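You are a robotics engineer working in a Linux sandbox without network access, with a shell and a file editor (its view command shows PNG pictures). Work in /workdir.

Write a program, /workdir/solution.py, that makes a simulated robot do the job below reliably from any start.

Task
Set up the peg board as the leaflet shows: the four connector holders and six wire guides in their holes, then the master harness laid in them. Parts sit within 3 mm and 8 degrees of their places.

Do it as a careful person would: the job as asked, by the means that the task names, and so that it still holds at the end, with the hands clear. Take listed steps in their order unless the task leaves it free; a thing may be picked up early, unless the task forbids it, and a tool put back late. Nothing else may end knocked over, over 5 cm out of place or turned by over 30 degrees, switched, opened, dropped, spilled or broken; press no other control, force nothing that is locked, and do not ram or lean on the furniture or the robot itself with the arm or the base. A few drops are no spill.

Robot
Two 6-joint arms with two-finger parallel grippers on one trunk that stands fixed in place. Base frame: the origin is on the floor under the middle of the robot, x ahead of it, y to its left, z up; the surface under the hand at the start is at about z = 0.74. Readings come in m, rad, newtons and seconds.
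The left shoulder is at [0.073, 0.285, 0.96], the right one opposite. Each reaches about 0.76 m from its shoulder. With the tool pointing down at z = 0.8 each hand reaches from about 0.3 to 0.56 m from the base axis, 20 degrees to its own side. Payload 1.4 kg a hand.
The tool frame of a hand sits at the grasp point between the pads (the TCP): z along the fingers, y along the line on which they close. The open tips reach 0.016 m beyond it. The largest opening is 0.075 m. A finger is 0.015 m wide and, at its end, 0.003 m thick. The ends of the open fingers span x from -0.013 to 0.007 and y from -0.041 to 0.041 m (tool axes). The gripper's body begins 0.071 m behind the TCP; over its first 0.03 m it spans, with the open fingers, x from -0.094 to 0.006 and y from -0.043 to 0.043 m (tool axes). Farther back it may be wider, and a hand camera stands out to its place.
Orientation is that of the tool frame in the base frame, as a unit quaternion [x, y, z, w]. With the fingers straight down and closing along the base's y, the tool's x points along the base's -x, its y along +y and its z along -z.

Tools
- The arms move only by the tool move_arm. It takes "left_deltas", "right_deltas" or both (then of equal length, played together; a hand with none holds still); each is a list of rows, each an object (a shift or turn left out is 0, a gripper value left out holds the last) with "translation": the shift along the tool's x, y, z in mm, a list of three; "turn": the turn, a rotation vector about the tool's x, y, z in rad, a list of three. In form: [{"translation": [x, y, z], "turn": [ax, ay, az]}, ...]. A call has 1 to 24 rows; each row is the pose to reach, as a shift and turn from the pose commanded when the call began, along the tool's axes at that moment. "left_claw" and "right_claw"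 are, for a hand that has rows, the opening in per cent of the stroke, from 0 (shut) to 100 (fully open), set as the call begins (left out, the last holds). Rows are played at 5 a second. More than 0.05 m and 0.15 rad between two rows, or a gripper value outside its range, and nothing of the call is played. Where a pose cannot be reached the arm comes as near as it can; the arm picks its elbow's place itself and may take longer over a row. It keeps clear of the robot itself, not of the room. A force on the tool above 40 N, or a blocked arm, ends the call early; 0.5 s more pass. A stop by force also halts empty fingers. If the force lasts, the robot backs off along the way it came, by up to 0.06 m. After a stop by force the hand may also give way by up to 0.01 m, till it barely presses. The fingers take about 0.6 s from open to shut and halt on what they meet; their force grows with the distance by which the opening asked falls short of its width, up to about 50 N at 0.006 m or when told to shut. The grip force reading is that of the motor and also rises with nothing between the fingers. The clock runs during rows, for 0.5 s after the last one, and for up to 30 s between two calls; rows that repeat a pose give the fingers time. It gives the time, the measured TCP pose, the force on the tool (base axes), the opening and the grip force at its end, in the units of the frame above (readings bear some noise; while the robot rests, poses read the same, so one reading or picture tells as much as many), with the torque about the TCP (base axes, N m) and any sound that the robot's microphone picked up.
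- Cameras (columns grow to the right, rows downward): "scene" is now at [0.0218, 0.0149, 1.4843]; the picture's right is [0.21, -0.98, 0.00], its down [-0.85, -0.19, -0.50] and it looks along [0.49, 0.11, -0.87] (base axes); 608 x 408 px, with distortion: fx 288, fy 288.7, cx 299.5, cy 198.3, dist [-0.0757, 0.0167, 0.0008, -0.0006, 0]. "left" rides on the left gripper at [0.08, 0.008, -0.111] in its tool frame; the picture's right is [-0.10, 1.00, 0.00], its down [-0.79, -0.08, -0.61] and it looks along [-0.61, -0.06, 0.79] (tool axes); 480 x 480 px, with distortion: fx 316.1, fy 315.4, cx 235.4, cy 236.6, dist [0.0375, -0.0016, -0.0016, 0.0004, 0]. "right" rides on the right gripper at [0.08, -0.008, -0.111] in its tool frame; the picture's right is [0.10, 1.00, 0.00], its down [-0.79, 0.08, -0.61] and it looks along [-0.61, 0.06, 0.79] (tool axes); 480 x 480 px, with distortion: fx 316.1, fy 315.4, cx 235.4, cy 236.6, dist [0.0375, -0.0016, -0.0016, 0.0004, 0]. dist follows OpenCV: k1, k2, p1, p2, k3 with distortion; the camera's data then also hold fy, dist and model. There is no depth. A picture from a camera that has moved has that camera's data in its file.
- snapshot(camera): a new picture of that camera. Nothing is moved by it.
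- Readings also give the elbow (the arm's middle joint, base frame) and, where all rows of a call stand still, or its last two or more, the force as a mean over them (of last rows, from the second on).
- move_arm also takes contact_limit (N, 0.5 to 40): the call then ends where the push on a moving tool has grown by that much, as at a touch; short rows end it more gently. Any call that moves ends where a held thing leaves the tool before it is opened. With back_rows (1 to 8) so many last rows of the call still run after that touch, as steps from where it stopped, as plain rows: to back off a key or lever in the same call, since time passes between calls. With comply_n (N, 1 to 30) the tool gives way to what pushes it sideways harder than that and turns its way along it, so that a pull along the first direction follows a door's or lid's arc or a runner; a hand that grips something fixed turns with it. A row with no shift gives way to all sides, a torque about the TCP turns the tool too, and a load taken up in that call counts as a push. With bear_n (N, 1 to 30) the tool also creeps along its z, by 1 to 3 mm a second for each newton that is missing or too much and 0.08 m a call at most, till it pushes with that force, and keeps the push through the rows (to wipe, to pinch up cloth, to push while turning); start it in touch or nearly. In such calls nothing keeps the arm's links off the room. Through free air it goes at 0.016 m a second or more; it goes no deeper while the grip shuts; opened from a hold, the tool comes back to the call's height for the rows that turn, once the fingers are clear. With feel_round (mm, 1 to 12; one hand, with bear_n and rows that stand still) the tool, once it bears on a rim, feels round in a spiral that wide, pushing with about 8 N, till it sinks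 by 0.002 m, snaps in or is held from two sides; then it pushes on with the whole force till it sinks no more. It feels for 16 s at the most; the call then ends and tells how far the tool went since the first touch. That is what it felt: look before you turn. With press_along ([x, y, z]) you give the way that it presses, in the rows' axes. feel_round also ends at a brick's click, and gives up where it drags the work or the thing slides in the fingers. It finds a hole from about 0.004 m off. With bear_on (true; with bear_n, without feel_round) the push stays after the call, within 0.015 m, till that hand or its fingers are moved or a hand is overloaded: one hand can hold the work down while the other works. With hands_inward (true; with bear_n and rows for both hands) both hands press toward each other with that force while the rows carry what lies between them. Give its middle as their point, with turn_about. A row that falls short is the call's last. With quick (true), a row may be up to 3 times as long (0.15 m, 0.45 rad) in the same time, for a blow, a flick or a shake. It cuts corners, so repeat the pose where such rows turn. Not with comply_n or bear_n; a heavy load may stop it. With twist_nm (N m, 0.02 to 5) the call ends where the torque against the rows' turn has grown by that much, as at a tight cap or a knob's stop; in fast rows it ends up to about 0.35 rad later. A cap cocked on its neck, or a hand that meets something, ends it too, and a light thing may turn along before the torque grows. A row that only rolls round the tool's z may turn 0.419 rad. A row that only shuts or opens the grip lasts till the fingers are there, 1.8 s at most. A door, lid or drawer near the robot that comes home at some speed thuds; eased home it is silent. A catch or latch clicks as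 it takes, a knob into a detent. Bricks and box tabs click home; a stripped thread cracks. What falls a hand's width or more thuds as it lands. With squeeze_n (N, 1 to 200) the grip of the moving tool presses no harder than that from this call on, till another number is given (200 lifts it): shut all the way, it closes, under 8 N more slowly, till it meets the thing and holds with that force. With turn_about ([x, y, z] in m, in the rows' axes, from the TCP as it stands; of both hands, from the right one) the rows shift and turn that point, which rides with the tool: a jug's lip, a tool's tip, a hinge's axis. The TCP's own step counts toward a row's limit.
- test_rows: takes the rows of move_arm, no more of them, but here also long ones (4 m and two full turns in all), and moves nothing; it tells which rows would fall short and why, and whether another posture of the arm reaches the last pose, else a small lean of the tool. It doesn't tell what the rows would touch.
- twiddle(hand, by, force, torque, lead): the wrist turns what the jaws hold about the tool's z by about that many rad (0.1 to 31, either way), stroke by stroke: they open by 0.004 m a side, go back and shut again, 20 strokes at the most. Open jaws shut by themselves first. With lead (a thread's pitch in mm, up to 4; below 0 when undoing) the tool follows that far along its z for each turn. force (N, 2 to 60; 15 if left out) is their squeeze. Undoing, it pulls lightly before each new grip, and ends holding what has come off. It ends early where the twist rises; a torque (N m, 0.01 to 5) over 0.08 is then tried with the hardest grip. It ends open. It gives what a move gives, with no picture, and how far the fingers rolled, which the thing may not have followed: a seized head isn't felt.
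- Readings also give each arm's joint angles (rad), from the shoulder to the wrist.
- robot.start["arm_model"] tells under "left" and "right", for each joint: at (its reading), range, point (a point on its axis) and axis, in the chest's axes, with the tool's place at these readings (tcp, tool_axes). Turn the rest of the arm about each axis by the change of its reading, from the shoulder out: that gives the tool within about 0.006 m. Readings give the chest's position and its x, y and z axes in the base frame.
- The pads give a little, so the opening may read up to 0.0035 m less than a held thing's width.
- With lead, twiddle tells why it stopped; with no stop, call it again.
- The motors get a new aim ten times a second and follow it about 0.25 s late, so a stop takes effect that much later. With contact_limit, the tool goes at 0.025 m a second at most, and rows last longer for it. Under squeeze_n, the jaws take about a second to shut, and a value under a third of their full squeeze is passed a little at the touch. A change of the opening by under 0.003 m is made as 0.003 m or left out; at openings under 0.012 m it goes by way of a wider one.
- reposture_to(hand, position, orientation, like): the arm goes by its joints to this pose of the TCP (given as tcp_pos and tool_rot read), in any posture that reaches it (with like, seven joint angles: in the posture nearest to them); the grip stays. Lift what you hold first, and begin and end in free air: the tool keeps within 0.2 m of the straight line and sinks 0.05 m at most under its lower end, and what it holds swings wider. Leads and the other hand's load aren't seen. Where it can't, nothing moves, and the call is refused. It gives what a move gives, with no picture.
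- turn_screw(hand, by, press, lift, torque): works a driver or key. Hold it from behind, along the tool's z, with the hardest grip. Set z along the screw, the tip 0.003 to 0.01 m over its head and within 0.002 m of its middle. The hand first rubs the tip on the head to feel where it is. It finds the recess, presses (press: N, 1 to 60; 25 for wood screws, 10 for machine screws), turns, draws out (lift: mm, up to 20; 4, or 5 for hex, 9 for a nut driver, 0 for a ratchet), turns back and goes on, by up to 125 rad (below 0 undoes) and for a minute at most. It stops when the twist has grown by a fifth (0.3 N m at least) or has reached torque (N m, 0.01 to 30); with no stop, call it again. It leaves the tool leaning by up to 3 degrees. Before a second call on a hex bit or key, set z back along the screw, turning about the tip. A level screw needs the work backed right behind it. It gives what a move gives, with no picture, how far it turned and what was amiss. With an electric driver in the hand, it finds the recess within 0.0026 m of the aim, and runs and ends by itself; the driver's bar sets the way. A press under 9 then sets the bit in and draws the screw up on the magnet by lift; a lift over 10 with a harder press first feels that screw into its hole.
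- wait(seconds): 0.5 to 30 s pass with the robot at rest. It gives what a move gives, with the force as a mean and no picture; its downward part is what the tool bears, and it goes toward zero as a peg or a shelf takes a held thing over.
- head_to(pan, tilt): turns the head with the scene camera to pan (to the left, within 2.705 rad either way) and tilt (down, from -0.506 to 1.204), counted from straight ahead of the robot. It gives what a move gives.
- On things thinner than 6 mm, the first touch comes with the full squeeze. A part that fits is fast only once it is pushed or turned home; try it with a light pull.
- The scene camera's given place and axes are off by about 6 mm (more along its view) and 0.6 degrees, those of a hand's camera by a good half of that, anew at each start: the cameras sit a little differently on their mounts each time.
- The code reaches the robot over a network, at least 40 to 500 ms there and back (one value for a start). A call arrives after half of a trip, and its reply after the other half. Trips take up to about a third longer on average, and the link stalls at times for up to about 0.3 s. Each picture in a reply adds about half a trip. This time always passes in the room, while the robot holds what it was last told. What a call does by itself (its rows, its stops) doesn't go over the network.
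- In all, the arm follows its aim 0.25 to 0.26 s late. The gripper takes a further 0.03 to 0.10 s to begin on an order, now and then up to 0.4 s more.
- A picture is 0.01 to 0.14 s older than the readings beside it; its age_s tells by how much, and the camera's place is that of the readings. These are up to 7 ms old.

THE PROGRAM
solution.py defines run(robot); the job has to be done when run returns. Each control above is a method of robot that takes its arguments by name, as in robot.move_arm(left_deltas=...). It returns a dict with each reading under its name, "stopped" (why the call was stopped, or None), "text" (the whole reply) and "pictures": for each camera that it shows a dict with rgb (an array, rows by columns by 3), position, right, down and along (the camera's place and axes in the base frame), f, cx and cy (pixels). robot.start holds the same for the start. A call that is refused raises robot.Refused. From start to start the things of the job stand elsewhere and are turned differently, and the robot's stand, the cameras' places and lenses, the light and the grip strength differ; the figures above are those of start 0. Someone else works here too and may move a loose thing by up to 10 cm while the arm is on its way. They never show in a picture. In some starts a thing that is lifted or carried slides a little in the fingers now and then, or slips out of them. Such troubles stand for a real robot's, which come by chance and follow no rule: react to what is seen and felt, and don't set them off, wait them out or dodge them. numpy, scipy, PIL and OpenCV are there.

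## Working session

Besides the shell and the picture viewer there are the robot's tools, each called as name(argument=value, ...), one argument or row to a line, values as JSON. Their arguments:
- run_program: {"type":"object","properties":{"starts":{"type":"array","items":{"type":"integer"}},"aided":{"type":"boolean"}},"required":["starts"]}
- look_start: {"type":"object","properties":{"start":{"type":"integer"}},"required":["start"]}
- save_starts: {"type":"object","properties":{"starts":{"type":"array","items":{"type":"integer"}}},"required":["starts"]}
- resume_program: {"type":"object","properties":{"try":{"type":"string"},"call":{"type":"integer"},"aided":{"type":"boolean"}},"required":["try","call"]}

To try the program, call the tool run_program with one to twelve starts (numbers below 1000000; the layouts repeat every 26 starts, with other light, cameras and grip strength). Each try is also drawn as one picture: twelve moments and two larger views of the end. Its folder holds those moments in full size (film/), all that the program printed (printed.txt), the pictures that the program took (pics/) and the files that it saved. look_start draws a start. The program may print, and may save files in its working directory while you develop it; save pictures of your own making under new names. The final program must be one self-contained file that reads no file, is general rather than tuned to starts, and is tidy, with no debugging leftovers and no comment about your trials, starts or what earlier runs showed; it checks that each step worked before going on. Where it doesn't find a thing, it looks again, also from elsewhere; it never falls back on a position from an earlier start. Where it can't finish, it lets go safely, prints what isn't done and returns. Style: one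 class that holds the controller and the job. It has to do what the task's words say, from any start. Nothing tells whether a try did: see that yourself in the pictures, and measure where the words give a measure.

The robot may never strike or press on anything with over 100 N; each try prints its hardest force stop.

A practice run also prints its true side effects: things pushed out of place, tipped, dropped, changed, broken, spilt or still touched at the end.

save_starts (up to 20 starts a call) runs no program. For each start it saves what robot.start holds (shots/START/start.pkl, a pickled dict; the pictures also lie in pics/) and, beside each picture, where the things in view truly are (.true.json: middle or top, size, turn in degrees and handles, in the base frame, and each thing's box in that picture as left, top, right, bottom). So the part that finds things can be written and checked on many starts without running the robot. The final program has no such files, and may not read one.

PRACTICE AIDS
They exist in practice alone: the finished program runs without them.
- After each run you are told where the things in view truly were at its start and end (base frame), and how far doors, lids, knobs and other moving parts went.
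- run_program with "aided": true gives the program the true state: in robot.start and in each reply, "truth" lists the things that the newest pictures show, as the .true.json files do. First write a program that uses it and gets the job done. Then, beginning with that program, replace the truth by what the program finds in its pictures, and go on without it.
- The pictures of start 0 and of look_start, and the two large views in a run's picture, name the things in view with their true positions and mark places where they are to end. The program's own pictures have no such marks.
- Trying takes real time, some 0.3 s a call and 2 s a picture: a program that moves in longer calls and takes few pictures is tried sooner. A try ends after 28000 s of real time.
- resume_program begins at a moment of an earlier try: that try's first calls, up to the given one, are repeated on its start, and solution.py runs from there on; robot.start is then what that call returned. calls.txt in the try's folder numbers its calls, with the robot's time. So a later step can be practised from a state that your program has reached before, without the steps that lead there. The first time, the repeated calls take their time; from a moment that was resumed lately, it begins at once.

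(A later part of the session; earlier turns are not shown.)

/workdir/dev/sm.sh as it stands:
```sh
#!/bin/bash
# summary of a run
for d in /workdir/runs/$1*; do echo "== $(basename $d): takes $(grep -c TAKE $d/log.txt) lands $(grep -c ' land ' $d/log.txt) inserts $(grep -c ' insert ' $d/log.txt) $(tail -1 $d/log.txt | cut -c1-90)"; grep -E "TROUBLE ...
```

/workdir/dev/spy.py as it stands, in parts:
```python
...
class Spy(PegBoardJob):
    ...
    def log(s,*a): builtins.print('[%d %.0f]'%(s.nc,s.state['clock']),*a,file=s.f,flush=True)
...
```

run_program(
  starts=[2,6,9,12,13,14,15,16,17,18,19,26],
  aided=true,
)

```text
start 2: the program ran to its end; ended at 1032 s after 626 calls; force stops 0; side effects: none; picture: runs/019_start2/film.png
truly, at the start (base frame, m): wire guide middle [0.611, -0.243, 0.768], turned -104.0 degrees; wire guide middle [0.455, -0.28, 0.768], turned -125.0 degrees; wire guide middle [0.635, -0.153, 0.768], turned 99.0 degrees; wire guide middle [0.46, -0.543, 0.768], turned -85.0 degrees; wire guide middle [0.428, -0.563, 0.754], turned -159.0 degrees; wire guide middle [0.583, -0.515, 0.768], turned 18.0 degrees; connector holder middle [0.396, -0.489, 0.758], turned -92.0 degrees; connector holder middle [0.612, -0.073, 0.761], turned -134.0 degrees; connector holder middle [0.613, -0.385, 0.761], turned -26.0 degrees; connector holder middle [0.253, -0.251, 0.758], turned -172.0 degrees; master harness middle [0.439, 0.288, 0.748], turned 97.0 degrees; wire spool middle [0.32, -0.785, 0.77], turned 0.0 degrees; parts bin middle [0.34, 0.675, 0.777], turned -178.0 degrees; peg stand middle [0.435, -0.38, 0.75], turned -90.0 degrees
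truly, at the end (base frame, m): wire guide middle [0.33, -0.175, 0.775], turned 90.0 degrees; wire guide middle [0.43, -0.075, 0.775], turned -90.0 degrees; wire guide middle [0.48, -0.025, 0.775], turned 180.0 degrees; wire guide middle [0.43, -0.175, 0.775], turned 90.0 degrees; wire guide middle [0.38, -0.125, 0.775], turned 1.0 degrees; wire guide middle [0.43, 0.025, 0.775], turned 90.0 degrees; connector holder middle [0.43, 0.077, 0.768], turned -90.0 degrees; connector holder middle [0.532, -0.025, 0.768], turned 180.0 degrees; connector holder middle [0.43, -0.227, 0.768], turned 90.0 degrees; connector holder middle [0.33, -0.227, 0.768], turned 90.0 degrees; master harness middle [0.431, -0.074, 0.783], turned -90.0 degrees; parts bin middle [0.34, 0.675, 0.777], turned -178.0 degrees; wire spool middle [0.32, -0.785, 0.77], turned 0.0 degrees; peg stand middle [0.435, -0.38, 0.75], turned -90.0 degrees
Setback: the right arm was stopped on its way
The peg board is set up and the harness is laid in.

start 6: the program ran to its end; ended at 1318 s after 743 calls; force stops 0; side effects: none; picture: runs/019_start6/film.png
truly, at the start (base frame, m): wire guide middle [0.33, -0.396, 0.768], turned 67.0 degrees; wire guide middle [0.388, -0.395, 0.768], turned 35.0 degrees; wire guide middle [0.56, -0.423, 0.768], turned -105.0 degrees; wire guide middle [0.655, -0.046, 0.768], turned 174.0 degrees; wire guide middle [0.619, -0.123, 0.748], turned 123.0 degrees; wire guide middle [0.634, 0.101, 0.768], turned 25.0 degrees; connector holder middle [0.36, -0.178, 0.757], turned 2.0 degrees; connector holder middle [0.713, -0.328, 0.761], turned 27.0 degrees; connector holder middle [0.64, -0.428, 0.761], turned -90.0 degrees; connector holder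 middle [0.623, -0.177, 0.761], turned 38.0 degrees; master harness middle [0.461, 0.468, 0.748], turned -63.0 degrees; wire spool middle [0.32, -0.685, 0.77], turned 0.0 degrees; peg stand middle [0.435, -0.28, 0.75], turned -90.0 degrees; parts bin middle [0.34, 0.775, 0.777], turned -178.0 degrees
truly, at the end (base frame, m): wire guide middle [0.43, -0.075, 0.775], turned -90.0 degrees; wire guide middle [0.33, -0.075, 0.775], turned 90.0 degrees; wire guide middle [0.38, -0.025, 0.775], turned 0.0 degrees; wire guide middle [0.43, 0.125, 0.775], turned -90.0 degrees; wire guide middle [0.43, 0.025, 0.775], turned -90.0 degrees; wire guide middle [0.48, 0.075, 0.775], turned 1.0 degrees; connector holder middle [0.43, 0.177, 0.768], turned -90.0 degrees; connector holder middle [0.532, 0.075, 0.768], turned -180.0 degrees; connector holder middle [0.43, -0.127, 0.768], turned 90.0 degrees; connector holder middle [0.33, -0.127, 0.768], turned 90.0 degrees; master harness middle [0.431, 0.024, 0.783], turned -90.0 degrees; wire spool middle [0.32, -0.685, 0.77], turned 0.0 degrees; parts bin middle [0.34, 0.775, 0.777], turned -178.0 degrees; peg stand middle [0.435, -0.28, 0.75], turned -90.0 degrees
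The peg board is set up and the harness is laid in.

start 9: the program ran to its end; ended at 848 s after 535 calls; force stops 0; side effects: none; picture: runs/019_start9/film.png
truly, at the start (base frame, m): wire guide middle [0.493, -0.277, 0.768], turned 51.0 degrees; wire guide middle [0.271, -0.203, 0.768], turned 156.0 degrees; wire guide middle [0.611, -0.319, 0.768], turned -7.0 degrees; wire guide middle [0.545, -0.289, 0.768], turned -136.0 degrees; wire guide middle [0.654, -0.266, 0.768], turned -4.0 degrees; wire guide middle [0.71, -0.297, 0.768], turned -173.0 degrees; connector holder middle [0.41, -0.278, 0.761], turned 168.0 degrees; connector holder middle [0.3, -0.286, 0.757], turned 27.0 degrees; connector holder middle [0.647, -0.45, 0.761], turned -90.0 degrees; connector holder middle [0.605, -0.192, 0.761], turned -112.0 degrees; master harness middle [0.393, 0.271, 0.748], turned -103.0 degrees; peg stand middle [0.432, -0.402, 0.75], turned -88.0 degrees
truly, at the end (base frame, m): wire guide middle [0.43, -0.175, 0.775], turned 90.0 degrees; wire guide middle [0.43, -0.075, 0.775], turned -90.0 degrees; wire guide middle [0.43, 0.025, 0.775], turned 90.0 degrees; wire guide middle [0.33, -0.175, 0.775], turned -90.0 degrees; wire guide middle [0.48, -0.025, 0.775], turned 0.0 degrees; wire guide middle [0.38, -0.125, 0.775], turned 180.0 degrees; connector holder middle [0.43, 0.077, 0.768], turned -90.0 degrees; connector holder middle [0.532, -0.025, 0.768], turned -180.0 degrees; connector holder middle [0.43, -0.227, 0.768], turned 90.0 degrees; connector holder middle [0.33, -0.227, 0.768], turned 90.0 degrees; master harness middle [0.432, -0.075, 0.783], turned -90.0 degrees; parts bin middle [0.34, 0.675, 0.777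], turned -178.0 degrees; wire spool middle [0.32, -0.785, 0.77], turned 0.0 degrees; peg stand middle [0.432, -0.402, 0.75], turned -88.0 degrees
The peg board is set up and the harness is laid in.

start 12: the program ran to its end; ended at 1240 s after 702 calls; force stops 0; side effects: none; picture: runs/019_start12/film.png
truly, at the start (base frame, m): wire guide middle [0.322, -0.258, 0.768], turned -100.0 degrees; wire guide middle [0.687, -0.183, 0.768], turned 108.0 degrees; wire guide middle [0.357, -0.443, 0.768], turned -174.0 degrees; wire guide middle [0.521, -0.232, 0.755], turned -95.0 degrees; wire guide middle [0.308, -0.372, 0.768], turned 86.0 degrees; wire guide middle [0.673, -0.036, 0.754], turned -91.0 degrees; connector holder middle [0.313, -0.19, 0.757], turned 75.0 degrees; connector holder middle [0.417, -0.47, 0.761], turned -146.0 degrees; connector holder middle [0.683, -0.498, 0.761], turned 7.0 degrees; connector holder middle [0.439, -0.229, 0.757], turned -178.0 degrees; master harness middle [0.532, 0.36, 0.748], turned 165.0 degrees; wire spool middle [0.37, -0.735, 0.77], turned 0.0 degrees; peg stand middle [0.485, -0.33, 0.75], turned -90.0 degrees
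truly, at the end (base frame, m): wire guide middle [0.38, -0.125, 0.775], turned -90.0 degrees; wire guide middle [0.48, -0.025, 0.775], turned 90.0 degrees; wire guide middle [0.43, -0.075, 0.775], turned -180.0 degrees; wire guide middle [0.48, 0.075, 0.775], turned -89.0 degrees; wire guide middle [0.48, -0.125, 0.775], turned -90.0 degrees; wire guide middle [0.53, 0.025, 0.775], turned -180.0 degrees; connector holder middle [0.48, 0.127, 0.768], turned -90.0 degrees; connector holder middle [0.582, 0.025, 0.768], turned -180.0 degrees; connector holder middle [0.48, -0.177, 0.768], turned 89.0 degrees; connector holder middle [0.38, -0.177, 0.768], turned 90.0 degrees; master harness middle [0.482, -0.027, 0.783], turned -90.0 degrees; parts bin middle [0.39, 0.725, 0.777], turned -178.0 degrees; wire spool middle [0.37, -0.735, 0.77], turned 0.0 degrees
The peg board is set up and the harness is laid in.

start 13: the program ran to its end; ended at 1137 s after 658 calls; force stops 0; side effects: none; picture: runs/019_start13/film.png
truly, at the start (base frame, m): wire guide middle [0.609, -0.228, 0.768], turned 142.0 degrees; wire guide middle [0.425, -0.282, 0.755], turned -90.0 degrees; wire guide middle [0.597, -0.073, 0.768], turned -150.0 degrees; wire guide middle [0.645, -0.404, 0.768], turned -5.0 degrees; wire guide middle [0.358, -0.288, 0.768], turned -177.0 degrees; wire guide middle [0.464, -0.498, 0.768], turned -57.0 degrees; connector holder middle [0.375, -0.516, 0.761], turned -156.0 degrees; connector holder middle [0.626, -0.343, 0.758], turned 7.0 degrees; connector holder middle [0.267, -0.226, 0.757], turned 67.0 degrees; connector holder middle [0.313, -0.511, 0.761], turned -69.0 degrees; master harness middle [0.447, 0.27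, 0.748], turned 179.0 degrees; peg stand middle [0.435, -0.38, 0.75], turned -90.0 degrees
truly, at the end (base frame, m): wire guide middle [0.48, -0.025, 0.775], turned -180.0 degrees; wire guide middle [0.38, -0.125, 0.775], turned 0.0 degrees; wire guide middle [0.33, -0.175, 0.775], turned -90.0 degrees; wire guide middle [0.43, 0.025, 0.775], turned 90.0 degrees; wire guide middle [0.43, -0.075, 0.775], turned -90.0 degrees; wire guide middle [0.43, -0.175, 0.775], turned 90.0 degrees; connector holder middle [0.43, 0.077, 0.768], turned -90.0 degrees; connector holder middle [0.532, -0.025, 0.768], turned -180.0 degrees; connector holder middle [0.43, -0.227, 0.768], turned 90.0 degrees; connector holder middle [0.33, -0.227, 0.768], turned 90.0 degrees; master harness middle [0.432, -0.074, 0.783], turned -90.0 degrees; parts bin middle [0.34, 0.675, 0.777], turned -178.0 degrees; wire spool middle [0.32, -0.785, 0.77], turned 0.0 degrees; peg stand middle [0.435, -0.38, 0.75], turned -90.0 degrees
Setback: the yellow holder is not where it was
The peg board is set up and the harness is laid in.

start 14: the program ran to its end; ended at 1049 s after 553 calls; force stops 0; side effects: none; picture: runs/019_start14/film.png
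truly, at the start (base frame, m): wire guide middle [0.463, -0.232, 0.755], turned 90.0 degrees; wire guide middle [0.606, -0.205, 0.768], turned 13.0 degrees; wire guide middle [0.294, -0.47, 0.768], turned -121.0 degrees; wire guide middle [0.571, -0.399, 0.768], turned 27.0 degrees; wire guide middle [0.653, -0.321, 0.768], turned 95.0 degrees; wire guide middle [0.605, -0.327, 0.768], turned -160.0 degrees; connector holder middle [0.216, -0.204, 0.761], turned 177.0 degrees; connector holder middle [0.559, -0.064, 0.761], turned -165.0 degrees; connector holder middle [0.553, -0.204, 0.761], turned -159.0 degrees; connector holder middle [0.204, -0.327, 0.758], turned -152.0 degrees; master harness middle [0.409, 0.381, 0.748], turned -109.0 degrees; peg stand middle [0.385, -0.33, 0.75], turned -90.0 degrees
truly, at the end (base frame, m): wire guide middle [0.33, -0.075, 0.775], turned 0.0 degrees; wire guide middle [0.28, -0.125, 0.775], turned 90.0 degrees; wire guide middle [0.38, -0.025, 0.775], turned -90.0 degrees; wire guide middle [0.38, 0.075, 0.775], turned 90.0 degrees; wire guide middle [0.43, 0.025, 0.775], turned -180.0 degrees; wire guide middle [0.38, -0.125, 0.775], turned -90.0 degrees; connector holder middle [0.38, 0.127, 0.768], turned -90.0 degrees; connector holder middle [0.482, 0.025, 0.768], turned -179.0 degrees; connector holder middle [0.38, -0.177, 0.768], turned 90.0 degrees; connector holder middle [0.28, -0.177, 0.768], turned 90.0 degrees; master harness middle [0.381, -0.025, 0.783], turned -90.0 degrees; wire spool middle [0.27, -0.735, 0.77], turned 0.0 degrees; peg stand middle [0.385, -0.33, 0.75], turned -90.0 degrees
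The peg board is set up and the harness is laid in.

start 15: the program ran to its end; ended at 1119 s after 730 calls; force stops 0; side effects: none; picture: runs/019_start15/film.png
truly, at the start (base frame, m): wire guide middle [0.598, -0.439, 0.768], turned 164.0 degrees; wire guide middle [0.241, -0.26, 0.754], turned 14.0 degrees; wire guide middle [0.57, -0.085, 0.768], turned 152.0 degrees; wire guide middle [0.338, -0.534, 0.768], turned -34.0 degrees; wire guide middle [0.229, -0.495, 0.768], turned -8.0 degrees; wire guide middle [0.286, -0.492, 0.768], turned 87.0 degrees; connector holder middle [0.563, -0.167, 0.758], turned -150.0 degrees; connector holder middle [0.543, -0.263, 0.761], turned -121.0 degrees; connector holder middle [0.346, -0.277, 0.758], turned -91.0 degrees; master harness middle [0.464, 0.325, 0.748], turned -169.0 degrees; peg stand middle [0.385, -0.38, 0.75], turned -90.0 degrees
truly, at the end (base frame, m): wire guide middle [0.38, 0.025, 0.775], turned -90.0 degrees; wire guide middle [0.33, -0.125, 0.775], turned 0.0 degrees; wire guide middle [0.43, -0.025, 0.775], turned -180.0 degrees; wire guide middle [0.28, -0.175, 0.775], turned 90.0 degrees; wire guide middle [0.38, -0.175, 0.775], turned 90.0 degrees; wire guide middle [0.38, -0.075, 0.775], turned -90.0 degrees; connector holder middle [0.38, 0.077, 0.768], turned -90.0 degrees; connector holder middle [0.482, -0.025, 0.768], turned 180.0 degrees; connector holder middle [0.38, -0.227, 0.768], turned 90.0 degrees; connector holder middle [0.28, -0.227, 0.768], turned 90.0 degrees; master harness middle [0.381, -0.075, 0.783], turned -90.0 degrees; parts bin middle [0.29, 0.675, 0.777], turned -178.0 degrees; wire spool middle [0.27, -0.785, 0.77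], turned 0.0 degrees; peg stand middle [0.385, -0.38, 0.75], turned -90.0 degrees
Setback: the red holder is not where it was
The peg board is set up and the harness is laid in.

start 16: the program ran to its end; ended at 1276 s after 727 calls; force stops 0; side effects: none; picture: runs/019_start16/film.png
truly, at the start (base frame, m): wire guide middle [0.399, -0.231, 0.755], turned 88.0 degrees; wire guide middle [0.473, -0.459, 0.768], turned 49.0 degrees; wire guide middle [0.262, -0.214, 0.768], turned -56.0 degrees; wire guide middle [0.596, -0.236, 0.754], turned 7.0 degrees; wire guide middle [0.464, -0.235, 0.768], turned -94.0 degrees; wire guide middle [0.505, -0.226, 0.768], turned 168.0 degrees; connector holder middle [0.371, -0.522, 0.761], turned -61.0 degrees; connector holder middle [0.418, -0.455, 0.757], turned -156.0 degrees; connector holder middle [0.597, -0.426, 0.761], turned -66.0 degrees; connector holder middle [0.609, -0.036, 0.757], turned 87.0 degrees; master harness middle [0.436, 0.376, 0.748], turned 134.0 degrees; peg stand middle [0.435, -0.33, 0.75], turned -90.0 degrees
truly, at the end (base frame, m): wire guide middle [0.43, 0.075, 0.775], turned -89.0 degrees; wire guide middle [0.43, -0.125, 0.775], turned 90.0 degrees; wire guide middle [0.38, -0.075, 0.775], turned 0.0 degrees; wire guide middle [0.48, 0.025, 0.775], turned 0.0 degrees; wire guide middle [0.33, -0.125, 0.775], turned -90.0 degrees; wire guide middle [0.43, -0.025, 0.775], turned -90.0 degrees; connector holder middle [0.43, 0.127, 0.768], turned -90.0 degrees; connector holder middle [0.532, 0.025, 0.768], turned 180.0 degrees; connector holder middle [0.43, -0.177, 0.768], turned 90.0 degrees; connector holder middle [0.33, -0.177, 0.768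], turned 90.0 degrees; master harness middle [0.432, -0.026, 0.783], turned -90.0 degrees; parts bin middle [0.34, 0.725, 0.777], turned -178.0 degrees; wire spool middle [0.32, -0.735, 0.77], turned 0.0 degrees; peg stand middle [0.435, -0.33, 0.75], turned -90.0 degrees
Setback: the red holder is not where it was
The peg board is set up and the harness is laid in.

start 17: the program ran to its end; ended at 1235 s after 612 calls; force stops 0; side effects: none; picture: runs/019_start17/film.png
truly, at the start (base frame, m): wire guide middle [0.574, -0.04, 0.768], turned -82.0 degrees; wire guide middle [0.559, -0.207, 0.768], turned -165.0 degrees; wire guide middle [0.386, -0.227, 0.756], turned 90.0 degrees; wire guide middle [0.268, -0.476, 0.768], turned -160.0 degrees; wire guide middle [0.447, -0.445, 0.768], turned 34.0 degrees; connector holder middle [0.215, -0.422, 0.761], turned 148.0 degrees; connector holder middle [0.347, -0.224, 0.758], turned -96.0 degrees; connector holder middle [0.448, -0.502, 0.761], turned -41.0 degrees; connector holder middle [0.215, -0.216, 0.761], turned -50.0 degrees; master harness middle [0.461, 0.318, 0.748], turned -12.0 degrees; peg stand middle [0.385, -0.33, 0.75], turned -90.0 degrees
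truly, at the end (base frame, m): wire guide middle [0.43, 0.025, 0.775], turned 0.0 degrees; wire guide middle [0.38, 0.075, 0.775], turned -90.0 degrees; wire guide middle [0.33, -0.075, 0.775], turned 0.0 degrees; wire guide middle [0.28, -0.125, 0.775], turned 90.0 degrees; wire guide middle [0.38, -0.025, 0.775], turned -90.0 degrees; wire guide middle [0.38, -0.125, 0.775], turned 90.0 degrees; connector holder middle [0.38, 0.127, 0.768], turned -90.0 degrees; connector holder middle [0.482, 0.025, 0.768], turned -180.0 degrees; connector holder middle [0.38, -0.177, 0.768], turned 90.0 degrees; connector holder middle [0.28, -0.177, 0.768], turned 90.0 degrees; master harness middle [0.381, -0.025, 0.783], turned -90.0 degrees; wire spool middle [0.27, -0.735, 0.77], turned 0.0 degrees; peg stand middle [0.385, -0.33, 0.75], turned -90.0 degrees
The peg board is set up and the harness is laid in.

start 18: the program ran to its end; ended at 1021 s after 577 calls; force stops 0; side effects: none; picture: runs/019_start18/film.png
truly, at the start (base frame, m): wire guide middle [0.415, -0.332, 0.768], turned -129.0 degrees; wire guide middle [0.53, -0.334, 0.768], turned 75.0 degrees; wire guide middle [0.428, -0.576, 0.768], turned 45.0 degrees; wire guide middle [0.516, -0.587, 0.768], turned 32.0 degrees; wire guide middle [0.351, -0.552, 0.768], turned 17.0 degrees; wire guide middle [0.687, -0.24, 0.768], turned 158.0 degrees; connector holder middle [0.313, -0.25, 0.757], turned 126.0 degrees; connector holder middle [0.714, -0.474, 0.761], turned 74.0 degrees; connector holder middle [0.663, -0.146, 0.761], turned 10.0 degrees; connector holder middle [0.323, -0.299, 0.761], turned 137.0 degrees; master harness middle [0.435, 0.223, 0.748], turned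 63.0 degrees; peg stand middle [0.485, -0.43, 0.75], turned -90.0 degrees; wire spool middle [0.37, -0.835, 0.77], turned 0.0 degrees
truly, at the end (base frame, m): wire guide middle [0.48, -0.225, 0.775], turned 90.0 degrees; wire guide middle [0.48, -0.125, 0.775], turned 90.0 degrees; wire guide middle [0.43, -0.175, 0.775], turned 0.0 degrees; wire guide middle [0.48, -0.025, 0.775], turned 90.0 degrees; wire guide middle [0.38, -0.225, 0.775], turned 90.0 degrees; wire guide middle [0.53, -0.075, 0.775], turned 180.0 degrees; connector holder middle [0.48, 0.027, 0.768], turned -90.0 degrees; connector holder middle [0.582, -0.075, 0.768], turned 180.0 degrees; connector holder middle [0.48, -0.277, 0.768], turned 90.0 degrees; connector holder middle [0.38, -0.277, 0.768], turned 90.0 degrees; master harness middle [0.482, -0.125, 0.783], turned -90.0 degrees; parts bin middle [0.39, 0.625, 0.777], turned -178.0 degrees; peg stand middle [0.485, -0.43, 0.75], turned -90.0 degrees; wire spool middle [0.37, -0.835, 0.77], turned 0.0 degrees
Setback: the left arm was stopped
The peg board is set up and the harness is laid in.

start 19: the program ran to its end; ended at 1151 s after 706 calls; force stops 0; side effects: none; picture: runs/019_start19/film.png
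truly, at the start (base frame, m): wire guide middle [0.33, -0.556, 0.748], turned -95.0 degrees; wire guide middle [0.545, -0.529, 0.768], turned 91.0 degrees; wire guide middle [0.553, -0.05, 0.768], turned 134.0 degrees; wire guide middle [0.434, -0.33, 0.76], turned -6.0 degrees; wire guide middle [0.603, -0.313, 0.768], turned 94.0 degrees; wire guide middle [0.466, -0.334, 0.755], turned -90.0 degrees; connector holder middle [0.284, -0.324, 0.758], turned -103.0 degrees; connector holder middle [0.503, -0.578, 0.761], turned -26.0 degrees; connector holder middle [0.605, -0.472, 0.761], turned -82.0 degrees; connector holder middle [0.205, -0.233, 0.757], turned -119.0 degrees; master harness middle [0.414, 0.304, 0.748], turned -25.0 degrees; peg stand middle [0.385, -0.43, 0.75], turned -90.0 degrees
truly, at the end (base frame, m): wire guide middle [0.43, -0.075, 0.775], turned 180.0 degrees; wire guide middle [0.38, -0.125, 0.775], turned -90.0 degrees; wire guide middle [0.38, -0.025, 0.775], turned 90.0 degrees; wire guide middle [0.28, -0.225, 0.775], turned -90.0 degrees; wire guide middle [0.38, -0.225, 0.775], turned 90.0 degrees; wire guide middle [0.33, -0.175, 0.775], turned 180.0 degrees; connector holder middle [0.38, 0.027, 0.768], turned -90.0 degrees; connector holder middle [0.482, -0.075, 0.768], turned 180.0 degrees; connector holder middle [0.38, -0.277, 0.768], turned 91.0 degrees; connector holder middle [0.28, -0.277, 0.768], turned 90.0 degrees; master harness middle [0.382, -0.126, 0.783], turned -90.0 degrees; parts bin middle [0.29, 0.625, 0.777], turned -178.0 degrees; peg stand middle [0.385, -0.43, 0.75], turned -90.0 degrees; wire spool middle [0.27, -0.835, 0.77], turned 0.0 degrees
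The peg board is set up and the harness is laid in.

start 26: the program ran to its end; ended at 1216 s after 714 calls; force stops 0; side effects: none; picture: runs/019_start26/film.png
truly, at the start (base frame, m): wire guide middle [0.291, -0.44, 0.768], turned -100.0 degrees; wire guide middle [0.416, -0.223, 0.757], turned -90.0 degrees; wire guide middle [0.555, -0.227, 0.768], turned -83.0 degrees; wire guide middle [0.546, -0.11, 0.768], turned 35.0 degrees; wire guide middle [0.617, -0.28, 0.768], turned -51.0 degrees; wire guide middle [0.622, -0.335, 0.768], turned -52.0 degrees; connector holder middle [0.42, -0.449, 0.758], turned -85.0 degrees; connector holder middle [0.564, -0.33, 0.757], turned -64.0 degrees; connector holder middle [0.353, -0.446, 0.758], turned 69.0 degrees; connector holder middle [0.217, -0.208, 0.758], turned -165.0 degrees; master harness middle [0.399, 0.38, 0.748], turned -131.0 degrees; peg stand middle [0.385, -0.33, 0.75], turned -90.0 degrees
truly, at the end (base frame, m): wire guide middle [0.38, -0.025, 0.775], turned -90.0 degrees; wire guide middle [0.33, -0.075, 0.775], turned -180.0 degrees; wire guide middle [0.38, -0.125, 0.775], turned 90.0 degrees; wire guide middle [0.38, 0.075, 0.775], turned 90.0 degrees; wire guide middle [0.43, 0.025, 0.775], turned 0.0 degrees; wire guide middle [0.28, -0.125, 0.775], turned 89.0 degrees; connector holder middle [0.38, 0.127, 0.768], turned -90.0 degrees; connector holder middle [0.482, 0.025, 0.768], turned 180.0 degrees; connector holder middle [0.38, -0.177, 0.768], turned 90.0 degrees; connector holder middle [0.28, -0.177, 0.768], turned 90.0 degrees; master harness middle [0.382, -0.025, 0.783], turned -90.0 degrees; parts bin middle [0.29, 0.725, 0.777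], turned -178.0 degrees; wire spool middle [0.27, -0.735, 0.77], turned 0.0 degrees; peg stand middle [0.385, -0.33, 0.75], turned -90.0 degrees
The peg board is set up and the harness is laid in.
```

```bash
cd /workdir/dev; ./sm.sh 019; grep -h -A7 "SKEW" ../runs/019_*/log.txt | cut -c1-175 | head -60
```

```text
== 019_start12: takes 17 lands 12 inserts 10 [702 1240] END cpu 68 [0, 1, 2, 3, 4, 6, 7, 9, 5, 8, 10]
== 019_start13: takes 17 lands 11 inserts 11 [658 1137] END cpu 92 [0, 1, 2, 3, 9, 5, 7, 8, 6, 4, 10]
      1 [258 462] TROUBLE RuntimeError('the yellow holder is not where it was')
== 019_start14: takes 14 lands 11 inserts 11 [553 1049] END cpu 59 [0, 1, 2, 3, 9, 6, 5, 4, 7, 8, 10]
== 019_start15: takes 16 lands 21 inserts 10 [730 1119] END cpu 71 [0, 1, 2, 3, 5, 7, 6, 8, 4, 9, 10]
      1 [118 222] TROUBLE RuntimeError('the red holder is not where it was')
== 019_start16: takes 18 lands 13 inserts 10 [727 1276] END cpu 97 [0, 1, 2, 3, 4, 5, 8, 7, 9, 6, 10]
      1 [101 208] TROUBLE RuntimeError('the red holder is not where it was')
== 019_start17: takes 15 lands 15 inserts 13 [612 1235] END cpu 67 [0, 1, 2, 3, 4, 7, 9, 5, 6, 8, 10]
== 019_start18: takes 14 lands 14 inserts 11 [577 1021] END cpu 57 [0, 1, 2, 3, 5, 6, 7, 8, 9, 4, 10]
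      1 [498 864] STOP move_arm stopped in row 12 (left hand): the held thing left the tool; the commanded pose is now the measured one []
      1 [498 864] TROUBLE RuntimeError('the left arm was stopped')
== 019_start19: takes 16 lands 18 inserts 13 [706 1151] END cpu 92 [0, 1, 2, 3, 8, 5, 4, 6, 9, 7, 10]
== 019_start2: takes 15 lands 12 inserts 10 [626 1032] END cpu 59 [0, 1, 2, 3, 6, 4, 5, 8, 9, 7, 10]
      1 [516 825] STOP move_arm stopped in row 6 (right hand): the held thing left the tool; the commanded pose is now the measured one []
      1 [516 825] TROUBLE RuntimeError('the right arm was stopped on its way')
== 019_start26: takes 17 lands 17 inserts 11 [714 1216] END cpu 91 [0, 1, 2, 3, 9, 5, 4, 8, 7, 6, 10]
== 019_start6: takes 17 lands 19 inserts 12 [743 1318] END cpu 81 [0, 1, 2, 3, 5, 6, 8, 4, 9, 7, 10]
== 019_start9: takes 13 lands 12 inserts 10 [535 848] END cpu 57 [0, 1, 2, 3, 5, 7, 9, 4, 8, 6, 10]
[457 778]   SKEW [-0.1414  0.     -0.1414] cost 2.2 0.0008
[463 797]   confirm v114 0 [0.94] moved [0.3, -0.6, -0.0] 0.2 deg TRUE err [-0.3, -0.2, 0.1] tilt 90/90 yaw 88/-91
[466 801]   confirm v115 0 [0.94] moved [-0.2, 1.1, -0.4] 0.2 deg TRUE err [-0.5, 0.9, -0.3] tilt 90/90 yaw 88/-91
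[471 810]   grip w14.7 glides [[2.4, 1.1, 1.1], [0.8, 0.4, 1.0], [-3.8, -2.5, -6.2], [8.0, 3.7, 12.5]]
[473 813]   hold v116 0 w14.7 0.4 0.94 chg [-1.0, 0.4, -0.2] [8.0, -0.0, 5.9] TRUE err [0.3, 0.3, -1.5] tilt 91/90 yaw 90/-90
[476 817]   hold v117 0 w14.7 0.94 False chg [-0.0, -0.0, 0.0] [-0.2, 0.0, -0.1] TRUE err [0.4, 0.1, -0.6] tilt 90/90 yaw 89/-91
[476 817]  lay (178,-10,-7 t90 y88)
[478 820]   hold v118 0 w14.7 0.93 False chg [-0.1, -0.0, 0.1] [-0.3, -0.0, -0.2] TRUE err [0.7, -0.1, -0.7] tilt 90/90 yaw 89/-91
--
[497 855]   SKEW [-0.1414  0.     -0.1414] cost 2.3 0.0008
[503 874]   confirm v122 0 [0.94] moved [0.4, -0.9, -0.0] 0.3 deg TRUE err [-0.1, -1.2, 0.3] tilt 90/90 yaw 88/-91
[506 879]   confirm v123 0 [0.94] moved [-0.4, 0.9, -0.9] 0.2 deg TRUE err [-0.6, -0.3, -0.6] tilt 90/90 yaw 88/-91
[509 885]   grip w15.5 glides [[1.4, 2.3, 4.3], [0.4, 0.5, 2.9], [0.6, -0.7, 0.2], [0.5, -0.7, -0.6]]
[511 888]   hold v124 0 w15.5 0.58 0.94 chg [-1.6, 0.4, 5.4] [1.3, 7.5, 0.2] TRUE err [3.3, 0.9, -1.6] tilt 97/90 yaw 98/-78
[514 893]   hold v125 1 w15.2 0.93 False chg [-0.1, 0.0, 0.1] [0.0, -0.0, -0.0] TRUE err [2.6, 2.6, -2.3] tilt 89/82 yaw 135/-42
[514 893]  lay (65,-85,14 t90 y135)
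[516 895]   hold v126 1 w15.2 0.87 0.89 chg [-0.1, 0.0, 0.1] [-0.0, -0.1, -0.0] TRUE err [3.2, 3.1, -1.6] tilt 90/82 yaw 135/-42
--
[557 956]   SKEW [0.1414 0.     0.1414] cost 1.7 0.0008
[560 963]   confirm v137 0 [0.91] moved [2.8, 0.9, 0.3] 0.4 deg TRUE err [2.7, 1.4, 0.1] tilt 91/90 yaw 7/7
[563 967]   confirm v138 0 [0.92] moved [-0.8, -2.1, -0.1] 0.2 deg TRUE err [1.8, -0.7, 0.0] tilt 90/90 yaw 7/7
[567 974]   grip w15.3 glides [[-2.1, 1.3, -0.5], [-1.5, 1.5, -0.8], [-0.2, 0.6, -1.0], [-0.8, 0.5, 0.8]]
[569 977]   hold v139 1 w15.3 0.91 False chg [0.9, 0.4, -0.3] [0.1, 0.0, 0.7] TRUE err [0.1, 0.3, -0.7] tilt 91/91 yaw -2/-2
[572 982]   hold v140 1 w15.3 0.92 False chg [0.1, -0.0, 0.0] [0.0, 0.2, 0.0] TRUE err [0.3, -0.2, -0.4] tilt 90/90 yaw -45/-45
[572 982]  lay (-65,85,14 t90 y-45)
[574 984]   hold v141 1 w15.3 0.92 False chg [0.1, -0.0, -0.2] [0.0, -0.1, 0.0] TRUE err [0.2, -0.2, 0.3] tilt 90/90 yaw -45/-45
--
[548 947]   SKEW [ 0.1414  0.     -0.1414] cost 2.0 0.0008
[554 966]   confirm v128 0 [0.91] moved [2.4, 0.0, -0.2] 0.3 deg TRUE err [1.5, -0.4, 0.3] tilt 90/90 yaw -130/123
[557 970]   confirm v129 0 [0.9] moved [-0.7, -0.1, -0.4] 0.5 deg TRUE err [0.8, -0.4, -0.0] tilt 89/90 yaw -123/123
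[563 980]   grip w27.6 glides [[-3.3, -1.2, -6.0], [2.5, 1.5, 3.7], [-0.6, -0.5, 2.4], [-0.7, -0.5, 1.5]]
[565 984]   hold v130 0 w27.6 0.85 False chg [0.7, 0.3, 0.1] [-0.2, -0.2, 0.8] TRUE err [4.6, 1.8, -1.7] tilt 89/90 yaw 32/39
[569 994]   hold v131 1 w27.6 0.88 False chg [-0.1, -0.0, 0.8] [0.3, -0.5, 0.1] TRUE err [-0.1, -0.0, -0.7] tilt 91/91 yaw -82/-119
[569 994]  lay (-65,65,8 t90 y135)
[571 996]   hold v132 1 w27.6 0.88 False chg [-0.1, 0.1, 0.3] [0.3, -0.3, -0.0] TRUE err [0.3, -0.5, -1.2] tilt 91/91 yaw -93/-126
```

View /workdir/runs/019_start18/film.png

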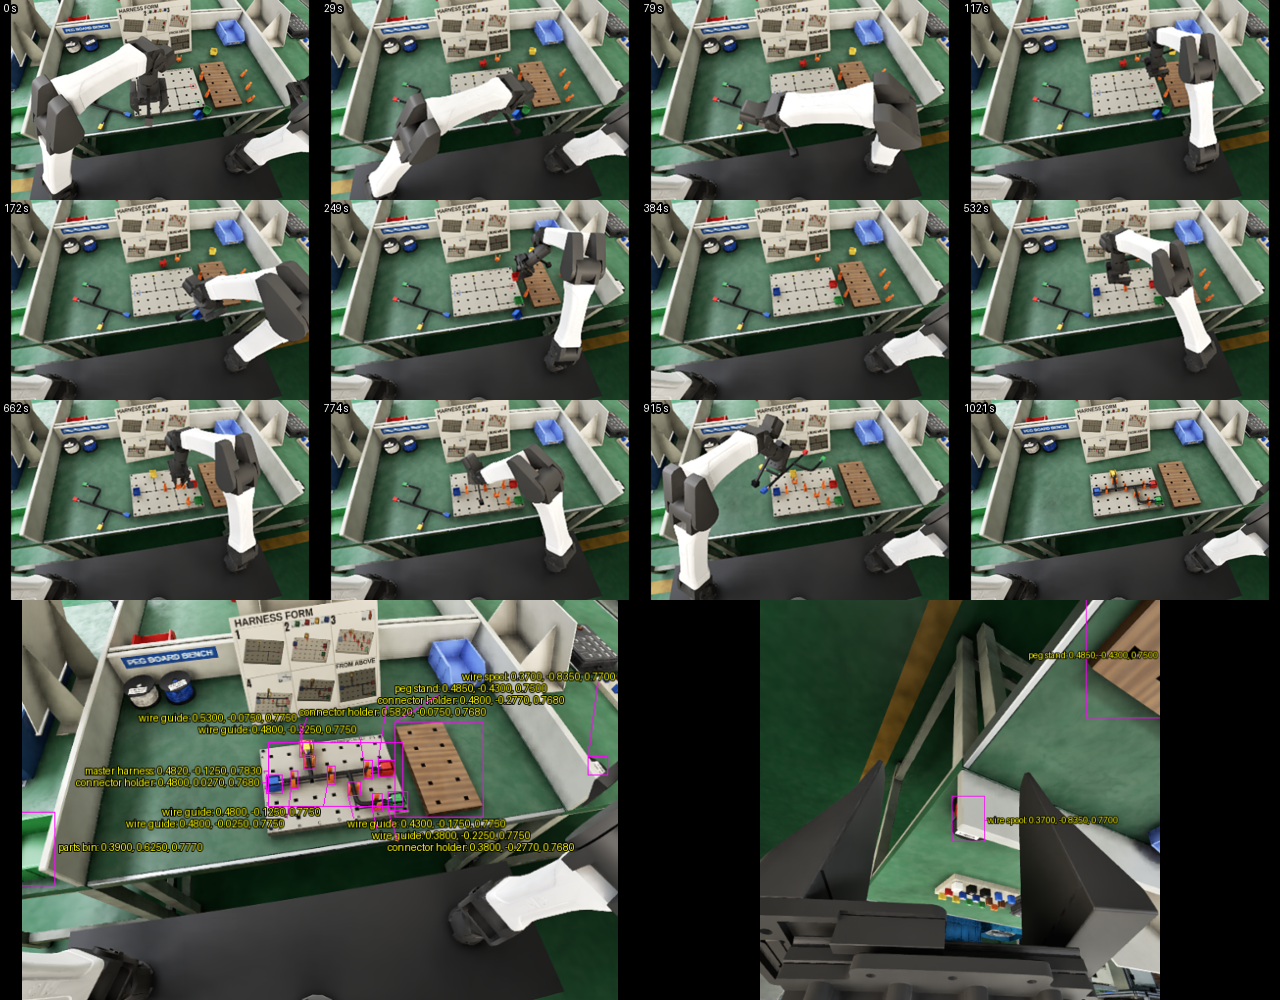

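```bash
cd /workdir/runs; for r in 13 15 16; do grep -B4 -A5 TROUBLE 019_start$r/log.txt | cut -c1-170; echo; done; grep -B6 -A30 TROUBLE 019_start18/log.txt | cut -c1-170
```

```text
[252 446]  note yellow2 (-78,71,16 t90 y121) seat None TRUE err [-0.4, -0.2, 0.3] tilt 90/90 yaw 121/38
[252 446] TAKE yellow2 (-78,71,16 t90 y121) left g464 w34 lean 30>60 to (-100,100,0 t0 y-90) cpu 49
[258 462]  note yellow2 False seat None 
[258 462]   confirm v77 1 [0.04] moved [0.0, 0.0, 0.0] 0.0 deg TRUE err [-59.4, -4.2, 0.3] tilt 90/90 yaw 121/23
[258 462] TROUBLE RuntimeError('the yellow holder is not where it was')
[258 462] STOCK
[271 488] survey 1 spots, views 79 - 82 cpu 51
[271 488]  identify yellow2 [-4.0, 81.2] share 0.95 lead 0.32 (-20,76,16 t90 y173) TRUE err [-0.0, -0.3, 0.2] tilt 90/90 yaw 173/23
[271 488]  note yellow2 (-20,76,16 t90 y173) seat None TRUE err [-0.0, -0.3, 0.2] tilt 90/90 yaw 173/23
[271 488] stock done; missing [] True True

[112 208] TAKE red1 (161,-190,-7 t0 y-121) right g1149 w34 lean 15>15 to (0,-150,0 t0 y90) cpu 28
[115 218]   confirm v51 1 [0.93] moved [-0.0, -0.1, 0.2] 0.1 deg TRUE err [-0.6, -0.1, 0.5] tilt 0/0 yaw -121/-121
[118 222]  note red1 False seat None 
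[118 222]   confirm v52 1 [0.13] moved [1.2, 1.0, 0.7] 0.3 deg TRUE err [-27.4, 6.9, 5.1] tilt 0/90 yaw -121/-124
[118 222] TROUBLE RuntimeError('the red holder is not where it was')
[119 224] STOCK
[131 244] survey 1 spots, views 54 - 57 cpu 30
[131 244]  identify red1 [180.7, -185.8] share 0.93 lead 0.28 (196,-199,-4 t90 y-124) TRUE err [0.6, 0.4, -0.1] tilt 90/90 yaw -124/-124
[131 244]  note red1 (196,-199,-4 t90 y-124) seat None TRUE err [0.6, 0.4, -0.1] tilt 90/90 yaw -124/-124
[131 244] stock done; missing [] True True

[96 185] stock done; missing [] True True
[96 185] TAKE red1 (169,-404,-7 t0 y-66) right g282 w34 lean 22>22 to (0,-150,0 t0 y90) cpu 25
[101 208]  note red1 False seat None 
[101 208]   confirm v42 0 [0.04] moved [0.0, 0.0, 0.0] 0.0 deg TRUE err [61.8, 42.2, 4.4] tilt 0/90 yaw -66/-69
[101 208] TROUBLE RuntimeError('the red holder is not where it was')
[101 208] STOCK
[112 232] survey 1 spots, views 44 - 47 cpu 26
[112 232]  identify red1 [100.0, -442.6] share 0.89 lead 0.26 (102,-449,-4 t90 y-69) TRUE err [1.6, -0.5, -0.1] tilt 90/90 yaw -69/-69
[112 232]  note red1 (102,-449,-4 t90 y-69) seat None TRUE err [1.6, -0.5, -0.1] tilt 90/90 yaw -69/-69
[112 232] stock done; missing [] True True

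[485 837]  note master10 (-44,347,-19 t0 y63) seat None TRUE err [-0.2, 0.1, 1.2] tilt 0/0 yaw 63/63
[485 837] TAKE master10 (-44,347,-19 t0 y63) left g307 w11 lean 37>38 to (0,0,14 t0 y-90) cpu 47
[489 848]   confirm v118 0 [0.75] moved [0.2, 0.0, 0.1] 0.1 deg TRUE err [-0.0, 0.2, 1.3] tilt 0/0 yaw 63/63
[492 852]   confirm v119 0 [0.67] moved [0.4, -0.2, -0.1] 0.2 deg TRUE err [0.4, -0.0, 1.3] tilt 0/0 yaw 63/63
[497 861]   grip w10.0 glides [[1.9, -0.9, 0.2], [1.8, 0.4, 0.7], [-0.1, 1.0, 0.1], [0.6, 0.5, 0.2]]
[498 864] STOP move_arm stopped in row 12 (left hand): the held thing left the tool; the commanded pose is now the measured one []
[498 864] TROUBLE RuntimeError('the left arm was stopped')
[498 864] STOCK
[500 868] stock done; missing [] True True
[509 890] survey 4 spots, views 121 - 124 cpu 49
[509 890]  note master10 (-51,339,-19 t0 y67) seat None TRUE err [0.5, 1.0, 0.9] tilt 0/0 yaw 67/68
[509 890] TAKE master10 (-51,339,-19 t0 y67) left g307 w11 lean 38>38 to (0,0,14 t0 y-90) cpu 50
[512 896]   confirm v125 0 [0.76] moved [-0.3, 0.3, -0.0] 0.1 deg TRUE err [0.2, 1.4, 0.9] tilt 0/0 yaw 67/68
[515 900]   confirm v126 0 [0.68] moved [0.2, 0.0, -0.2] 0.1 deg TRUE err [0.5, 1.4, 0.8] tilt 0/0 yaw 67/68
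[518 906]   grip w10.3 glides [[0.6, 0.5, 0.2], [1.1, -0.1, -0.4], [0.1, 0.7, -0.5], [-0.7, 0.3, 1.3]]
[520 909]   hold v127 0 w10.3 0.55 0.61 chg [0.6, -0.1, -0.1] [0.5, 0.3, 0.2] TRUE err [-0.1, 1.5, -0.8] tilt 1/1 yaw 67/67
[524 920]   hold v128 1 w10.0 0.62 0.62 chg [1.2, 0.0, 0.4] [-0.5, -0.4, -0.0] TRUE err [-0.2, 0.9, -1.5] tilt 1/1 yaw -89/-89
[524 920]  lay (0,0,14 t0 y-90)
[526 923]   hold v129 1 w10.0 0.64 0.64 chg [0.1, -0.1, -0.1] [-0.1, -0.1, 0.0] TRUE err [0.2, 0.1, -1.6] tilt 1/2 yaw -89/-89
[532 934]   pushed [[-1.2, 0.1, -2.1], [-2.7, 1.7, -1.8], [0.7, -1.0, -0.1], [-0.2, -1.0, 2.0]] [-0.7, 0.5, 2.2]
[542 950] survey 4 spots, views 130 - 132 cpu 54
[542 950]  note master10 (-0,-2,13 t0 y-90) seat None TRUE err [0.1, -0.3, -2.1] tilt 0/0 yaw -90/-90
[542 950] TAKE master10 (-0,-2,13 t0 y-90) right g434 w11 lean 7>8 to (0,0,14 t0 y-90) cpu 55
[547 964]   confirm v133 1 [0.87] moved [-0.2, 0.1, -0.0] 0.1 deg TRUE err [-0.1, -0.3, -2.1] tilt 0/0 yaw -90/-90
[550 968]   confirm v134 1 [0.88] moved [0.0, 0.0, 0.1] 0.0 deg TRUE err [-0.1, -0.2, -2.0] tilt 0/0 yaw -90/-90
[553 974]   grip w10.3 glides [[0.9, -1.4, 2.1], [1.3, -0.5, -0.7], [0.9, 0.5, 0.6], [1.3, 0.7, 0.0]]
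[555 977]   hold v135 1 w10.3 0.83 False chg [-0.0, 0.0, -0.2] [0.0, 0.0, 0.1] TRUE err [0.4, -0.1, -1.7] tilt 0/0 yaw -90/-90
[558 980]   hold v136 1 w10.3 0.83 False chg [-0.0, -0.0, -0.0] [-0.0, 0.0, 0.0] TRUE err [0.1, 0.1, -1.8] tilt 1/1 yaw -90/-90
[558 980]  lay (0,0,14 t0 y-90)
[560 982]   hold v137 1 w10.3 0.84 False chg [-0.0, 0.0, -0.0] [0.0, 0.1, -0.0] TRUE err [0.2, -0.5, -2.2] tilt 0/0 yaw -90/-90
[563 988]   pushed [[-0.5, -0.7, -0.9], [0.5, -0.6, 0.1], [-0.6, -0.5, -0.5], [0.6, -0.0, 2.0]] [-0.1, -0.5, 3.5]
[575 1013] survey 4 spots, views 138 - 140 cpu 56
[575 1013]  note master10 (0,0,13 t0 y-90) seat 10 TRUE err [-0.0, 0.3, -1.9] tilt 0/0 yaw -90/-90
[577 1021] END cpu 57 [0, 1, 2, 3, 5, 6, 7, 8, 9, 4, 10]
```

```bash
cd /workdir/runs; python3 - <<'E'
import re,glob,collections
cnt=collections.Counter()
for f in sorted(glob.glob('01[89]_*/log.txt')):
    L=open(f).read().split('\n'); take=None; cur=None
    for l in L+['TAKE']:
        if ' insert ' in l or 'TAKE' in l:
            if cur is not None:
                cnt[len(cur[2])]+=1
                if len(cur[2])>=4: print(f[:11],cur[0][cur[0].find('TAKE'):][5:75],'|',cur[1][-22:],len(cur[2]),cur[2][-1])
            cur=[take,l,[]] if ' insert ' in l else None
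        if 'TAKE' in l: take=l
        if ' land ' in l and cur: cur[2].append(l[l.find('land'):])
print(sorted(cnt.items()))
E
```

```text
018_start11 orange9 (73,-475,-6 t0 y-13) right g192 w28 lean 0>0 to (0,0,0 t0 y90) |  insert (0,0,0 t0 y90) 7 land 6 steps [-1.4, -1.8, -0.3]
018_start2/ orange5 (153,-440,-6 t0 y18) right g280 w28 lean 30>30 to (0,100,0 t0  | nsert (0,100,0 t0 y90) 7 land 3 steps [-2.3, 2.3, 0.6]
018_start2/ orange5 (153,-440,-6 t0 y18) right g280 w28 lean 30>30 to (0,100,0 t0  | nsert (0,100,0 t0 y90) 7 land 2 steps [2.3, 1.8, 0.6]
018_start2/ orange5 (153,-440,-6 t0 y18) right g280 w28 lean 30>30 to (0,100,0 t0  | nsert (0,100,0 t0 y90) 7 land 3 steps [2.0, 0.8, 0.7]
018_start5/ yellow2 (18,-407,-4 t0 y14) right g2398 w36 lean 8>8 to (100,50,0 t0 y | ert (100,50,0 t0 y180) 4 land 6 steps [0.3, -0.2, -4.2]
018_start7/ orange7 (136,-417,-7 t0 y36) right g192 w28 lean 0>0 to (0,0,0 t0 y90) |  insert (0,0,0 t0 y90) 4 land 2 steps [1.0, -0.7, -0.9]
019_start18 yellow2 (234,-346,-6 t0 y74) right g3147 w36 lean 53>52 to (100,50,0 t | ert (100,50,0 t0 y180) 4 land 6 steps [-4.8, -1.1, -0.2]
019_start19 yellow2 (100,-50,0 t0 y90) right g958 w34 lean 8>8 to (100,50,0 t0 y18 | ert (100,50,0 t0 y180) 4 land 5 steps [-0.9, -0.6, -1.7]
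019_start6/ red1 (68,-71,12 t46 y45) right g2304 w36 lean 46>0 to (0,-150,0 t0 y90 | sert (0,-150,0 t0 y90) 4 land 1 steps [-0.0, 0.2, -1.6]
[(1, 223), (2, 5), (3, 27), (4, 5), (7, 4)]
```

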